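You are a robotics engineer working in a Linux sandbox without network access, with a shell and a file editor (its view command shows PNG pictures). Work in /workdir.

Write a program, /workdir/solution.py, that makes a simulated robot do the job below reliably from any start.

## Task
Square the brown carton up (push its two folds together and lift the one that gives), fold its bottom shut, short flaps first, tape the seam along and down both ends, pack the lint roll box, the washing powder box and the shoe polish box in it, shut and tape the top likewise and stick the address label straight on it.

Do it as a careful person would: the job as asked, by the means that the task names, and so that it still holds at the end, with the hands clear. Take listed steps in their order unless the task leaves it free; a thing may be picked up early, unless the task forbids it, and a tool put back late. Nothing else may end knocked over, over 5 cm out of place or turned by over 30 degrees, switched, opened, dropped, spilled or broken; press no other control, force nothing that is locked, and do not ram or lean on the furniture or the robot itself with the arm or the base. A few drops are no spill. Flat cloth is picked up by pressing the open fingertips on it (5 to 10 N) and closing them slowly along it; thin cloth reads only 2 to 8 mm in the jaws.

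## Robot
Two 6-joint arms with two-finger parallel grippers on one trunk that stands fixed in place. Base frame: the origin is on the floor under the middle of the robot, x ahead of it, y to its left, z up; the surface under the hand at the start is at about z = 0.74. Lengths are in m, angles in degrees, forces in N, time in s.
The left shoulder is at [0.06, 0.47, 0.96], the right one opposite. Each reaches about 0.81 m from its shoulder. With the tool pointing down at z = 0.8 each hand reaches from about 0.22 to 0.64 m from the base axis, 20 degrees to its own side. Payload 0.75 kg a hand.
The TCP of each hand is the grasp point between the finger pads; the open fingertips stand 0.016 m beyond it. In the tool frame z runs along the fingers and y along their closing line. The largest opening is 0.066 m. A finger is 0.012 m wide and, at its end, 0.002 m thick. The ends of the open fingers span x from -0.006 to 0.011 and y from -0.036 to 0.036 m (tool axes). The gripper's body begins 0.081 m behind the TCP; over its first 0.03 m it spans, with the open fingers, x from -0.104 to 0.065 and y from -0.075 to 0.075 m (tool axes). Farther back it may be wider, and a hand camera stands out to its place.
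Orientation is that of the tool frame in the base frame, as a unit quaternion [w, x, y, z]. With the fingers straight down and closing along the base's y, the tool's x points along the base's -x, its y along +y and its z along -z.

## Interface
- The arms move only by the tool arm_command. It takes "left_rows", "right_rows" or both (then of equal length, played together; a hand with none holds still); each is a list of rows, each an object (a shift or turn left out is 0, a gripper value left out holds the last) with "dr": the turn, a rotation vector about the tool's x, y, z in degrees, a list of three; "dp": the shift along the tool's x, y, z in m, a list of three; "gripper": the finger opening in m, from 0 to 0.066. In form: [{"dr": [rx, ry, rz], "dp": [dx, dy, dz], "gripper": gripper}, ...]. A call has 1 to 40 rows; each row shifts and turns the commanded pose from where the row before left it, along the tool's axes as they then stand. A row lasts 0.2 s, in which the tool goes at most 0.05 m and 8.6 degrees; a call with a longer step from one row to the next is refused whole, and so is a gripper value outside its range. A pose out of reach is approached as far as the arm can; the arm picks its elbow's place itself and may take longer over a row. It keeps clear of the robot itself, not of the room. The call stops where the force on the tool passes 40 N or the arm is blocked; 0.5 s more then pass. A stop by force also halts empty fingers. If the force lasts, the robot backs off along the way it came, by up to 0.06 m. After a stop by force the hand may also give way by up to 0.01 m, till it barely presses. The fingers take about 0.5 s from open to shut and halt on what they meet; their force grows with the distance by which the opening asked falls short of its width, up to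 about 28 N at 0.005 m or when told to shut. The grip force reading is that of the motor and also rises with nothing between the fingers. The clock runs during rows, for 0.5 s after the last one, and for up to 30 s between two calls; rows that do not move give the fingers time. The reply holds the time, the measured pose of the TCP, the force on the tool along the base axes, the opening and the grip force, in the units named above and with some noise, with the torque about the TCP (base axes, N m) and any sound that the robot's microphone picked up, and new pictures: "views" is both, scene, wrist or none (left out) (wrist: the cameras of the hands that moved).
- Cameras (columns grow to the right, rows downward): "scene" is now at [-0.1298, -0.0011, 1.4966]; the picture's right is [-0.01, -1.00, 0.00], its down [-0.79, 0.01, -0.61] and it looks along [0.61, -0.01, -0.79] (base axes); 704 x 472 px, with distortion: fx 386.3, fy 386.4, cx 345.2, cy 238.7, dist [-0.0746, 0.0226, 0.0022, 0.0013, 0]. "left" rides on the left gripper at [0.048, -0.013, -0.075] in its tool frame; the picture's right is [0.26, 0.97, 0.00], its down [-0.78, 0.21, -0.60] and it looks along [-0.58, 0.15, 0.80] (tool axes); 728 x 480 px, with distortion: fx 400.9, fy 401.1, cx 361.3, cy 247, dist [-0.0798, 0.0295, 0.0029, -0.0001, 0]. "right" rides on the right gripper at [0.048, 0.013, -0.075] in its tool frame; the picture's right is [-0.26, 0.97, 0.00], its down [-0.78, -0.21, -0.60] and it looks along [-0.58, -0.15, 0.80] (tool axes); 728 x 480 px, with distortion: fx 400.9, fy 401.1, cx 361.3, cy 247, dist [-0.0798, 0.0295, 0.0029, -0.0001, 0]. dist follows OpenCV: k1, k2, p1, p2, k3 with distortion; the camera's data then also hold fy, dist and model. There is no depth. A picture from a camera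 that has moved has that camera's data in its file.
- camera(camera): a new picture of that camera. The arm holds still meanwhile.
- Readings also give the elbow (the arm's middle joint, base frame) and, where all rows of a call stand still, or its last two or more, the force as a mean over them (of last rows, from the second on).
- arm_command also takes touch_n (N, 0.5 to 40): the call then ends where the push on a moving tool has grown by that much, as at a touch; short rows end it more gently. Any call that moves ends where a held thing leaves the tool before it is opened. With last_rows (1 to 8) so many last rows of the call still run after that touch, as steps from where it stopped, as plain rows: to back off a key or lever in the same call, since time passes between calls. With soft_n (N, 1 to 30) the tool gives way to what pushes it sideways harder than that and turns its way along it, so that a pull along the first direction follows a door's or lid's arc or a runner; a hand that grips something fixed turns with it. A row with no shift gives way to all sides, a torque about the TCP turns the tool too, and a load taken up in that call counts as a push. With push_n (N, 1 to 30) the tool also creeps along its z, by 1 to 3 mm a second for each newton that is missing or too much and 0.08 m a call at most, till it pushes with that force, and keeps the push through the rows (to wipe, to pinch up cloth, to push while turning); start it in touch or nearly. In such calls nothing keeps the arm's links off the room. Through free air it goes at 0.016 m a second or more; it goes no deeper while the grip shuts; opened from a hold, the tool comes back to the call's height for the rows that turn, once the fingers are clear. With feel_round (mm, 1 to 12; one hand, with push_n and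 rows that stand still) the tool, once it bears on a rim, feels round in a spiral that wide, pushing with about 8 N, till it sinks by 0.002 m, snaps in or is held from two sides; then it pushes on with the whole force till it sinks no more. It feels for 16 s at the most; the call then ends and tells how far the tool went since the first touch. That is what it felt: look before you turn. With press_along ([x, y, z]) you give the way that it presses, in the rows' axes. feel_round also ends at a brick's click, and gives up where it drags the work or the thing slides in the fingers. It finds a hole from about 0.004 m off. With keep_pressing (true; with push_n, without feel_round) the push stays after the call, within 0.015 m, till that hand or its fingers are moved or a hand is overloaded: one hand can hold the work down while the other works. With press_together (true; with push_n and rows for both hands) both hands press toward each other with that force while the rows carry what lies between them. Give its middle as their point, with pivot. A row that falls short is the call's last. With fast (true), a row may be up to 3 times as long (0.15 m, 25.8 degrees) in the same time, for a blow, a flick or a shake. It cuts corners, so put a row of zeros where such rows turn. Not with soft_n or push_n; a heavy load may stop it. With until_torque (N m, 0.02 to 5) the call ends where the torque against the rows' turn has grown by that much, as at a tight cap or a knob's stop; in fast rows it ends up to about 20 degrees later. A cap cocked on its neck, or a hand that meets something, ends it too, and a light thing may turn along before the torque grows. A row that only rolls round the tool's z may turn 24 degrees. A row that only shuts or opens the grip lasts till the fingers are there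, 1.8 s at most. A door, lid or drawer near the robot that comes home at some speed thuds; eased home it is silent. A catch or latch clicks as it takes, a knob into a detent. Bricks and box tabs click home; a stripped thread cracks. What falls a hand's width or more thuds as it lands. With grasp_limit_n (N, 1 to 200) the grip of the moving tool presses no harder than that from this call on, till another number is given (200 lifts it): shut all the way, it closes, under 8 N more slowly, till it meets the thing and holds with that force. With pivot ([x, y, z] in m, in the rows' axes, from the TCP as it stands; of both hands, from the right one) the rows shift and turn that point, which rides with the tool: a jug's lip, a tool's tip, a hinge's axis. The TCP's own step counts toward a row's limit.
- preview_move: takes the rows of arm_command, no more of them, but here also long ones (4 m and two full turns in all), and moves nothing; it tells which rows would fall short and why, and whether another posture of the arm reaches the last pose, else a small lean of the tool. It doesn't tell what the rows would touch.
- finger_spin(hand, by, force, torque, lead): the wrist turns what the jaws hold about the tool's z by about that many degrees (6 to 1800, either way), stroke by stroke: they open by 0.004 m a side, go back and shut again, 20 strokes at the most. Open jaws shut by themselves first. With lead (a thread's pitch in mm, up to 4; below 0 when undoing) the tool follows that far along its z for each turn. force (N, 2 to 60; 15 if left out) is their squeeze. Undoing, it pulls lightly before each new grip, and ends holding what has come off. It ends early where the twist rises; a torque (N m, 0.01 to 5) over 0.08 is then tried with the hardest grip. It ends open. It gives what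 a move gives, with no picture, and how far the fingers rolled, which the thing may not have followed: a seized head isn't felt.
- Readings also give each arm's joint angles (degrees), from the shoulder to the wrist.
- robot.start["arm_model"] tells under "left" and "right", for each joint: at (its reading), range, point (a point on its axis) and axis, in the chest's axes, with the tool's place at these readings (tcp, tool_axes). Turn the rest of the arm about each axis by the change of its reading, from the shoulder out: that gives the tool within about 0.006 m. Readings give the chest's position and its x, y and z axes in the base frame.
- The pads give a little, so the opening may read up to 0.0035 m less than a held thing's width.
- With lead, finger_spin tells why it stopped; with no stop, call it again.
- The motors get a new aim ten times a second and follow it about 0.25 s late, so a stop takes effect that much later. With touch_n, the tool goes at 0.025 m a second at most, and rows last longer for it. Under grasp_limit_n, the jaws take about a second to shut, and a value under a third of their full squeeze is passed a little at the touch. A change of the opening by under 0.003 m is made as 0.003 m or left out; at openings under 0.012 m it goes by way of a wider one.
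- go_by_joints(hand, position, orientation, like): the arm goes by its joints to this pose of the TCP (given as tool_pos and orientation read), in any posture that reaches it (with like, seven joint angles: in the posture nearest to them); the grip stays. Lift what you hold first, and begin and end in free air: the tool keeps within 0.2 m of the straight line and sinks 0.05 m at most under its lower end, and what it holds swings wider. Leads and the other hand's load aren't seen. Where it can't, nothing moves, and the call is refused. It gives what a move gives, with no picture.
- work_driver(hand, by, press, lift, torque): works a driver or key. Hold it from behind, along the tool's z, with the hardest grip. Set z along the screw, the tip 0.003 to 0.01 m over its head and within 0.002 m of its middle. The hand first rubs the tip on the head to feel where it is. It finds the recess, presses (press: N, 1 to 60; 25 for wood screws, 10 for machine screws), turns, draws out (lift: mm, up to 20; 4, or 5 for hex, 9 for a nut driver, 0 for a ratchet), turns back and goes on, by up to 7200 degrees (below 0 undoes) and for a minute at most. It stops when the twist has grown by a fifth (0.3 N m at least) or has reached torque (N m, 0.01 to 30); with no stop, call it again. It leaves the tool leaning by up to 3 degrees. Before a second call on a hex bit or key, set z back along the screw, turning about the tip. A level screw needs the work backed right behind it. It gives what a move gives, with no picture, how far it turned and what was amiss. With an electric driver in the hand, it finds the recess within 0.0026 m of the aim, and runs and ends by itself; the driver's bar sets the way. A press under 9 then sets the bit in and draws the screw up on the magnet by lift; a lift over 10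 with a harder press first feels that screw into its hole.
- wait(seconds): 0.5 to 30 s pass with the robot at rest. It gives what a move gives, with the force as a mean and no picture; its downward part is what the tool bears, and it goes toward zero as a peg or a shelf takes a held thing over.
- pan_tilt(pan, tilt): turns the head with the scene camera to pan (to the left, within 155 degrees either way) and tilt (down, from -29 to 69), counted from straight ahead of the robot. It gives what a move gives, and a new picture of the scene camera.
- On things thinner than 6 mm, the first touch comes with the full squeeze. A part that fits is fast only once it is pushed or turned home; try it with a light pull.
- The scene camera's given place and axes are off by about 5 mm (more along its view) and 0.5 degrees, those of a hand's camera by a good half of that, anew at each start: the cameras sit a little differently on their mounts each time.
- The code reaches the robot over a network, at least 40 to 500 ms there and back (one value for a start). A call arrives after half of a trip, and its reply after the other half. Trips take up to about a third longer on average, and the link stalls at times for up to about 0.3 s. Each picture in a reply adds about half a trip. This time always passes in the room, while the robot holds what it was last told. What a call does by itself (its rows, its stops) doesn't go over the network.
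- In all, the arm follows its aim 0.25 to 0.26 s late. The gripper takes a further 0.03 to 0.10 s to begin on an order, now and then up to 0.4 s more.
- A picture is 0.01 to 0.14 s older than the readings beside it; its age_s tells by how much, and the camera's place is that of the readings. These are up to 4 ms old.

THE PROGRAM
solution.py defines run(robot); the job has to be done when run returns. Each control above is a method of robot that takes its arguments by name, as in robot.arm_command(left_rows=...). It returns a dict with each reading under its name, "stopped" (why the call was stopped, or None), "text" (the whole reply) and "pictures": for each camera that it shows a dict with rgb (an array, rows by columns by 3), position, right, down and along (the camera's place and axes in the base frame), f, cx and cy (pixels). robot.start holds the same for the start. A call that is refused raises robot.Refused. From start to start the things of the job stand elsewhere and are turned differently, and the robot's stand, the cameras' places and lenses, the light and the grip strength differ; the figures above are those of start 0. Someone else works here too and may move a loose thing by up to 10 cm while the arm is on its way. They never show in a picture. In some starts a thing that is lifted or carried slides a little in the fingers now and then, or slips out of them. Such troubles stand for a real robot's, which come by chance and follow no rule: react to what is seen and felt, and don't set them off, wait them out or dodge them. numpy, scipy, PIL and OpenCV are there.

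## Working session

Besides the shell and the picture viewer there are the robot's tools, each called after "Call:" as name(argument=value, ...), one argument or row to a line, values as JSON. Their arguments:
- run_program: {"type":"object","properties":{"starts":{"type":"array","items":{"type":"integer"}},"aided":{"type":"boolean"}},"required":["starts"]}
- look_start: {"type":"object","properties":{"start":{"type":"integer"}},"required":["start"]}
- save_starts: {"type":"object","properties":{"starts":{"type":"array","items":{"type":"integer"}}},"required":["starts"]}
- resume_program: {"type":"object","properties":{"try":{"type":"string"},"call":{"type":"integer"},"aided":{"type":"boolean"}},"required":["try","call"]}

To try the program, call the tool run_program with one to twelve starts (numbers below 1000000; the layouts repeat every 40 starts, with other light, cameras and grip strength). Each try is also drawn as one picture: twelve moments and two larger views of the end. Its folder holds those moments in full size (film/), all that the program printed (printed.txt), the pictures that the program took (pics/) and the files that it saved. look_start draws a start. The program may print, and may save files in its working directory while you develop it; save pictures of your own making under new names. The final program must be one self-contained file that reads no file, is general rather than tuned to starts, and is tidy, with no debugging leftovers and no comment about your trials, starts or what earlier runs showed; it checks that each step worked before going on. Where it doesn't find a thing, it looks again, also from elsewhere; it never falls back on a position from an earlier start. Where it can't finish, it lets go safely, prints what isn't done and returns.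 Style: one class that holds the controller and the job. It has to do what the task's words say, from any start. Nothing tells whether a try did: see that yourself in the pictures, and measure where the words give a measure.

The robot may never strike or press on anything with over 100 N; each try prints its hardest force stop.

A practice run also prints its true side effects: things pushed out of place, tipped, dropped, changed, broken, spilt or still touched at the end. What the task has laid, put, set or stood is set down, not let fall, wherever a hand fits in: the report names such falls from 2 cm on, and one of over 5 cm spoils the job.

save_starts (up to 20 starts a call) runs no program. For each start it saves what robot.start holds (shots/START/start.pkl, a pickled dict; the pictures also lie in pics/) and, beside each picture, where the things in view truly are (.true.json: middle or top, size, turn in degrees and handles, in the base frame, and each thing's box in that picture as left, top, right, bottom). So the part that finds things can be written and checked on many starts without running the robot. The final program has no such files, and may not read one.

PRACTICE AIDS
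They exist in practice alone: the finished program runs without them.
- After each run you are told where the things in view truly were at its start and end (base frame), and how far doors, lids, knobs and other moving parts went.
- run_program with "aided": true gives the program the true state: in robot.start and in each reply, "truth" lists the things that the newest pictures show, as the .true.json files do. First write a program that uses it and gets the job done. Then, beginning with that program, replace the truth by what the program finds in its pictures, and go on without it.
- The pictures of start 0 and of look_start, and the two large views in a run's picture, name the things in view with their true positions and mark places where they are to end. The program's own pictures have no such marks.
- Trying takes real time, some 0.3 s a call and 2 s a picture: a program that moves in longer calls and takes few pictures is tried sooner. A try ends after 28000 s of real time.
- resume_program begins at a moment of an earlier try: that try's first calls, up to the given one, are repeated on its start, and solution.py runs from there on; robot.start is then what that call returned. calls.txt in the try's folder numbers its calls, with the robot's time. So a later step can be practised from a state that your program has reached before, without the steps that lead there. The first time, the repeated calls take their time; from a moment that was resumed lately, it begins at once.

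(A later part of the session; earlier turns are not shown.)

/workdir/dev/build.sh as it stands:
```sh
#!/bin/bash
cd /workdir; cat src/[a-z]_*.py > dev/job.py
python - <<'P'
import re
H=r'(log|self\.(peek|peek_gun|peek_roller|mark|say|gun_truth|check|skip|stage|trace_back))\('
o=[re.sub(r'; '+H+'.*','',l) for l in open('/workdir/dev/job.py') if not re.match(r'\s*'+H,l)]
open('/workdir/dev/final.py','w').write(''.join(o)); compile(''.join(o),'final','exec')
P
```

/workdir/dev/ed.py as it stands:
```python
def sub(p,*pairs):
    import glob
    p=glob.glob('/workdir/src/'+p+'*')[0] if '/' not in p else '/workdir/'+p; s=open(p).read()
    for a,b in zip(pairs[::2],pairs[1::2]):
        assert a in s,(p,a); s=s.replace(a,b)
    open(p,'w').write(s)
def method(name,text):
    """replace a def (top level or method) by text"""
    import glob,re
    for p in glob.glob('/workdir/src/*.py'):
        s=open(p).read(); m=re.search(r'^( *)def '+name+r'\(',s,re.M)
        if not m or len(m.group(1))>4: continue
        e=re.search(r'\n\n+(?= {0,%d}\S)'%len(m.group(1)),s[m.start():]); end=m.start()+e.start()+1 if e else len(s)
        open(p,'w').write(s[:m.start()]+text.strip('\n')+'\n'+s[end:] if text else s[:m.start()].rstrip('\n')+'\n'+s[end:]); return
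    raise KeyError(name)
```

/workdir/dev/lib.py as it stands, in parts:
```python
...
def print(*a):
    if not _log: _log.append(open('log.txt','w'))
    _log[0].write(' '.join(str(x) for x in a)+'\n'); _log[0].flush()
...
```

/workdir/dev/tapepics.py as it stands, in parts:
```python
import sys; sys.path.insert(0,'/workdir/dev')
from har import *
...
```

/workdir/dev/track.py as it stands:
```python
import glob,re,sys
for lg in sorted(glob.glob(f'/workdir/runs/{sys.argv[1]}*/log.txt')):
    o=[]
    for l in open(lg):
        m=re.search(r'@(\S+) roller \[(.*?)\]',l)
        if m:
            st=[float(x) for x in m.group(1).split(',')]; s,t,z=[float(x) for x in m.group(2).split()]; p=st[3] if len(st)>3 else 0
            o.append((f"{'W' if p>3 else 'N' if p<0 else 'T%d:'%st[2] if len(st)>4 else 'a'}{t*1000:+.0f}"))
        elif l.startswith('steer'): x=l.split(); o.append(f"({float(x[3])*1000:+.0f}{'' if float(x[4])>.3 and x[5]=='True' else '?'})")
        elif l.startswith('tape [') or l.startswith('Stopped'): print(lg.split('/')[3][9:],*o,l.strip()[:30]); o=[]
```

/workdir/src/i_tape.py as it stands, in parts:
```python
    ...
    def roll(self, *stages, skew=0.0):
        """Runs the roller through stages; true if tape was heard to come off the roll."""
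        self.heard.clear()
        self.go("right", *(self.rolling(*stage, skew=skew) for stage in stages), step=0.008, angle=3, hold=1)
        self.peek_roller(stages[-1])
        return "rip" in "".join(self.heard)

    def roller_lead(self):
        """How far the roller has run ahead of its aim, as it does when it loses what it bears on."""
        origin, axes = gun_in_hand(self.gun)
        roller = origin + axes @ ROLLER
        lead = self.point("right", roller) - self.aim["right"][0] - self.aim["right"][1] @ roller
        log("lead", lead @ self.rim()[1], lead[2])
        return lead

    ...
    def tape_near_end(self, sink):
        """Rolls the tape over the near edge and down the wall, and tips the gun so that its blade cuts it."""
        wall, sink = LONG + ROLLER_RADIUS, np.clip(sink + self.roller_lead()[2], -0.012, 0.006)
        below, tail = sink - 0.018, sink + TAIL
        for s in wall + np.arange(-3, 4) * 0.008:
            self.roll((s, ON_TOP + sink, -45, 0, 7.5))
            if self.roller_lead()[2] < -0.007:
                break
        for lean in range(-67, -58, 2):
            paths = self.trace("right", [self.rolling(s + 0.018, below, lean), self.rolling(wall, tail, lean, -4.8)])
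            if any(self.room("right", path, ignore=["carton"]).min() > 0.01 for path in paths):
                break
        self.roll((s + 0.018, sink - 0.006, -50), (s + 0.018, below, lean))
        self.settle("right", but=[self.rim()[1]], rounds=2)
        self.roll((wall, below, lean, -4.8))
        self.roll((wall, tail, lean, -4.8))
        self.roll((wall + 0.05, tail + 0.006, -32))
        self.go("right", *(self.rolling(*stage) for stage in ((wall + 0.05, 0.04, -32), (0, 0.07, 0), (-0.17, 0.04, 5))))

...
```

```bash
cd /workdir; python dev/track.py 203; grep -l "GUN DROPPED" runs/203*/log.txt
```

```text
200 a-1 W+2 W+5 W+3 W+0 W-0 W-1 T18:+2 T18:+3 (+1?) T15:+7 (+7) T4:-1 (-1) T-13:+1 (+0) T-26:+1 (+2) T-45:+0 T-45:-1 T-45:-1 T-45:+2 a-2 N+6 N+8 a+5 tape [1. 1. 1. 1.]
211 a-5 W-2 W-4 W-6 W-8 T18:+5 a-3 T18:-2 T18:+0 (+3) T15:+1 (+1) T4:+3 (+3) T-13:+6 (+4) T-26:+4 (+3) T-45:+1 T-45:+0 T-45:+1 T-45:+3 a+0 N-0 N+2 a-3 tape [1. 1. 1. 1.]
219 a-3 W-3 W-2 W-5 W-6 W-7 T18:-5 a-4 T18:-5 T18:-5 (-4) T15:-0 (+1) T4:-0 (+1) T-13:+6 (+7) T-26:+5 (+0) T-45:+3 T-45:+4 T-45:+4 T-45:+7 a+2 N+5 N+3 a+3 tape [1. 1. 1. 1.]
251 a-6 W-4 W-5 W-8 W-13 T18:-6 T18:-0 (-1?) T15:+0 (+1) T4:-1 (+0) T-13:+4 (+4) T-26:+3 (-1) T-45:+5 T-45:+5 T-45:+5 T-45:+6 a+0 N+1 N+2 a+2 tape [1. 1. 1. 1.]
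259 a-3 W-3 W-3 W-7 W-8 W-10 W-10 T18:-5 T18:-3 (-6?) T15:-2 (-2) T4:-0 (+1) T-13:+3 (+3) T-26:+3 (+3) T-45:-1 a-5 N-6 N-9 a+20 tape [1. 1. 0. 1.]
259 a-2 W-0 W+3 W-6 T18:-1 T18:-1 (-3?) T15:+2 (+1) T4:-2 (-2) T-13:+6 (+4) T-26:+5 (+4) T-45:+0 T-45:+0 T-45:+2 a-3 N+0 N-1 a-5 tape [1. 1. 1. 1.]
59 a-6 W+6 W+6 W+2 W-1 W-3 T18:-0 T18:+4 (+2?) T15:+4 (+3) T4:+1 (-2?) T-13:+3 (+3) T-26:+1 (-2) T-45:+1 T-45:+2 T-45:+2 T-45:+5 a+2 N+9 N+11 a+13 tape [1. 1. 1. 1.]
71 a-7 W+7 W+8 W-1 T18:+8 T18:+9 (+11) a+7 T18:-7 T15:-1 (-1) T4:+1 (-4) T-13:+5 (+4) T-26:+8 (+4) T-45:+8 T-45:+8 T-45:+11 a+5 N+1 N+2 a+2 tape [1. 1. 1. 1.]
73 a-4 W-1 W-3 W-7 W-9 T18:-7 T18:-4 (-5?) T15:+0 (+1) T4:+1 (+3) T-13:+3 (+4) T-26:+3 (+0) T-45:+2 T-45:+3 T-45:+3 T-45:+5 a+0 N+4 N+5 a-9 tape [1. 1. 1. 1.]
runs/203_start73/log.txt
```

```bash
cd /workdir && for s in 259 71 59 200; do echo == $s; awk '/mark .* edge/{k++} k==1{print} k==1&&/^(tape \[|Stopped|fallen)/{exit}' runs/203_start$s/log.txt | grep -E "^lead|@" | sed -E 's/ yaw.*lean/ lean/; s/ cost.*//; s/ +/ /g' | cut -c1-150; done; grep -n -B6 -A3 "GUN DROPPED" runs/203_start73/log.txt | cut -c1-220
```

```text
== 259
lead -0.002200429174502872 -0.00856682903285974
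#308 @0.102,0.00185,-45,0,7.5 roller [ 0.079 -0.001 0.012] lean -52 inhand [ 5. 1. -3.] grip [-10. 3. -6.] w0.0221 F-7.1
lead -0.00313380173379618 -0.0072778370244097335
#310 @0.12,-0.0277,-67 roller [ 0.1 -0.005 0.011] lean -77 inhand [ 5. 1. -2.] grip [-9. 3. -6.] w0.0221 F-7.0
#313 @0.126,-0.0277,-67,-4.8 roller [ 0.091 -0.006 0.011] lean -80 inhand [ 3. -0. -1.] grip [-9. 3. -6.] w0.0218 F-7.8
#315 @0.126,-0.0617,-67,-4.8 roller [ 0.082 -0.009 0.01 ] lean -87 inhand [ 7. -1. -3.] grip [-9. 4. -7.] w0.0226 F1.5
#317 @0.176,-0.0557,-32 roller [0.088 0.02 0.014] lean -56 inhand [ 1. 8. -22.] grip [-12. 3. -7.] w0.0274 F3.2
== 71
lead -0.002163250328358331 -0.004136660239567824
#307 @0.102,0.00413,-45,0,7.5 roller [0.095 0.008 0.012] lean -47 inhand [ 1. 0. -2.] grip [-8. -1. -7.] w0.0221 F-2.6
lead -0.0015020968323378092 -0.004047756051895335
#309 @0.11,0.00413,-45,0,7.5 roller [0.105 0.008 0.011] lean -47 inhand [ 0. 0. -2.] grip [-8. -1. -8.] w0.0221 F-6.1
lead 0.0002333471036812012 -0.004261227774190579
#311 @0.118,0.00413,-45,0,7.5 roller [ 0.136 0.011 -0.01 ] lean -41 inhand [-3. -0. 1.] grip [-9. -2. -8.] w0.0218 F-6.7
lead 0.010789033656582384 -0.016109218321821883
#313 @0.136,-0.0254,-59 roller [ 0.141 0.005 -0.021] lean -56 inhand [-2. -0. 1.] grip [-9. -2. -7.] w0.0218 F-8.7
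#316 @0.126,-0.0254,-59,-4.8 roller [ 0.127 0.001 -0.022] lean -57 inhand [-5. -1. 6.] grip [-11. -3. -8.] w0.0237 F4.8
#318 @0.126,-0.0594,-59,-4.8 roller [ 0.127 0.002 -0.053] lean -58 inhand [-5. -1. 6.] grip [-10. -3. -8.] w0.0237 F5.1
#320 @0.176,-0.0534,-32 roller [ 0.201 0.002 -0.064] lean -25 inhand [-5. -0. 7.] grip [-9. -2. -8.] w0.0235 F3.3
== 59
lead -0.002342853549334974 -0.005476182350587694
#332 @0.102,0.012,-45,0,7.5 roller [0.086 0.001 0.011] lean -49 inhand [ 2. 2. -1.] grip [-15. 3. -7.] w0.0218 F-5.2
lead -0.002104549415680705 -0.005154084339285436
#334 @0.11,0.012,-45,0,7.5 roller [0.096 0.002 0.011] lean -48 inhand [ 2. 3. -0.] grip [-15. 3. -7.] w0.0218 F-6.1
lead -0.0011426957302680856 -0.005213176673265374
#336 @0.118,0.012,-45,0,7.5 roller [0.105 0.002 0.01 ] lean -47 inhand [ 2. 2. -0.] grip [-15. 3. -7.] w0.0218 F-6.1
lead -0.0007685455644884006 -0.005319340289328123
#338 @0.126,0.012,-45,0,7.5 roller [ 0.13 0.005 -0.005] lean -43 inhand [1. 2. 1.] grip [-16. 2. -7.] w0.0216 F-6.0
lead 0.010851873901240152 -0.015924985593695262
#340 @0.144,-0.0175,-63 roller [ 0.137 0.002 -0.016] lean -64 inhand [0. 2. 1.] grip [-15. 3. -8.] w0.0216 F-7.7
#343 @0.126,-0.0175,-63,-4.8 roller [ 0.127 0.009 -0.026] lean -62 inhand [-1. 6. 10.] grip [-15. 2. -9.] w0.0235 F11.3
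#345 @0.126,-0.0515,-63,-4.8 roller [ 0.127 0.011 -0.055] lean -62 inhand [ 0. 8. 12.] grip [-15. 2. -8.] w0.0239 F6.9
#347 @0.176,-0.0455,-32 roller [ 0.191 0.013 -0.059] lean -27 inhand [ 1. 7. 11.] grip [-17. 1. -8.] w0.0231 F5.3
== 200
lead 0.0011879124667944214 -0.005532963697925747
#296 @0.102,0.00755,-45,0,7.5 roller [0.086 0. 0.011] lean -48 inhand [ 2. 2. -2.] grip [-12. -4. -6.] w0.022 F-5.6
lead 0.0010362250052678163 -0.006312231509186944
#298 @0.11,0.00755,-45,0,7.5 roller [ 0.096 -0.001 0.011] lean -48 inhand [ 2. 1. -2.] grip [-11. -5. -6.] w0.022 F-7.3
lead 0.0018655304655340581 -0.0064844523598784065
#300 @0.118,0.00755,-45,0,7.5 roller [ 0.103 -0.001 0.011] lean -48 inhand [ 2. 1. -2.] grip [-11. -5. -6.] w0.022 F-6.0
lead 0.0011634688845210625 -0.0064307883313173
#302 @0.126,0.00755,-45,0,7.5 roller [ 0.129 0.002 -0.003] lean -44 inhand [-1. 2. 0.] grip [-11. -6. -6.] w0.0217 F-7.6
lead 0.010399814840620124 -0.014399423249863902
#304 @0.144,-0.022,-67 roller [ 0.138 -0.002 -0.015] lean -68 inhand [-0. 1. 0.] grip [-12. -4. -6.] w0.0217 F-9.9
#308 @0.126,-0.022,-67,-4.8 roller [ 0.126 0.006 -0.032] lean -66 inhand [-1. 6. 12.] grip [-13. -4. -5.] w0.0244 F16.9
#310 @0.126,-0.056,-67,-4.8 roller [ 0.127 0.008 -0.057] lean -65 inhand [-1. 6. 12.] grip [-12. -4. -5.] w0.0246 F6.8
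#312 @0.176,-0.05,-32 roller [ 0.19 0.005 -0.061] lean -27 inhand [-1. 6. 10.] grip [-10. -7. -5.] w0.0235 F7.0
1-err gun 2,1,-0 labe 0,-2,-1 flat 1,-0,2 lint 1,-1,-0 wash -0,-2,1 shoe -1,-1,-0
2-fallen ((array([ 0.426, -0.265,  4.926]), 0), np.float64(0.4390730859156436)) ((array([ 0.426, -0.265,  4.981]), 0), np.float64(0.4364459986219674)) ((array([ 0.429, -0.282,  7.625]), 90), np.float64(0.2127261093642185
3-#91 T carton:[0.321, 0.1, 0.742] y-86 t0 gun:[0.424, -0.266, 0.769] y5 t0 lw=2
4-pinch 0.0218
5-== mark 99 raised t=165
6:GUN DROPPED []
7-== mark 102 DROPPED t=169
8-fallen ((array([ 0.363, -0.251,  2.454]), -90), np.float64(0.28128774654975097)) ((array([ 0.364, -0.25 ,  2.342]), -90), np.float64(0.26256126338948593)) ((array([ 0.375, -0.25 ,  2.001]), 90), np.float64(0.1816196131
9-#107 T carton:[0.321, 0.1, 0.742] y-86 t0 gun:[0.361, -0.25, 0.789] y1 t90 lw=2
```

```bash
cd /workdir && python - <<'E'
import glob,re,numpy as np
for lg in sorted(glob.glob('runs/20[23]*/log.txt')):
    L=open(lg).read().split('\n'); o=[]
    for i,l in enumerate(L):
        if ',-45,0,' in l and L[i+1].startswith('lead'):
            a,z=map(float,L[i+1].split()[1:]); o.append(a-z)
        elif o and '@' in l: print(lg[5:18],(1000*(np.array(o)-o[0])).round()); o=[]
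E
python - <<'E'
import sys; sys.path.insert(0,'/workdir/dev')
from ed import *
sub('i_',
'''        below, tail = sink - 0.018, sink + TAIL
        for s in wall + np.arange(-3, 4) * 0.008:
            self.roll((s, ON_TOP + sink, -45, 0, 7.5))
            if self.roller_lead()[2] < -0.007:
                break
''','''        below, tail, along = sink - 0.018, sink + TAIL, self.rim()[1]
        self.roll((wall - 0.032, ON_TOP + sink, -45, 0, 7.5))
        on_top = self.roller_lead()
        for s in wall + np.arange(-3, 4) * 0.008:
            self.roll((s, ON_TOP + sink, -45, 0, 7.5))
            if (self.roller_lead() - on_top) @ (along - Z) > 0.009:
                break
''','''but=[self.rim()[1]], rounds=2''','''but=[along], rounds=2''')
E
```

```text
202_start220/ [ 0.  6.  9. 11. 12.]
202_start220/ [ 0.  1. 15.]
202_start242/ [ 0.  0. 18.]
202_start242/ [ 0. -2. 13.]
202_start251/ [0. 0. 0. 4. 4. 6.]
202_start251/ [ 0. -0. 19.]
202_start251/ [ 0.  1.  1. 14.]
202_start259/ [0.]
202_start259/ [ 0. 21.]
202_start259/ [ 0.  0.  1. 10.]
202_start259/ [0.]
202_start59/l [0. 0. 2. 5.]
202_start59/l [ 0. -0. -1.  9.]
202_start59/l [ 0.  1. 18.]
202_start68/l [ 0. 15.]
202_start68/l [ 0. 15.]
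202_start73/l [ 0.  1. -1. 13.]
202_start73/l [ 0. 16.]
203_start200/ [ 0.  1.  0. 17.]
203_start211/ [ 0. -0. -0. 22.]
203_start219/ [ 0. -0. -1. 19.]
203_start251/ [ 0.  0. -1. 16.]
203_start259/ [0.]
203_start259/ [ 0. -1. 18.]
203_start59/l [ 0.  1.  2. 24.]
203_start71/l [ 0.  2. 24.]
203_start73/l [ 0. -1. -1. 17.]
```

```bash
cd /workdir && sed -i 's/(along - Z) > 0.009/(along - Z) > 0.008/' src/i_tape.py && dev/build.sh && cp dev/final.py solution.py && cp dev/final.py tmp/final_204.py && awk 'length>130' solution.py; wc -l solution.py; grep -n "log(\|self.peek\|self.mark" solution.py; python -m pyflakes solution.py 2>/dev/null; nproc
```

```text
2458 solution.py
386:    level = np.log(cv2.GaussianBlur(rgb.astype(np.float32), (0, 0), 0.6) + 6)
2
```

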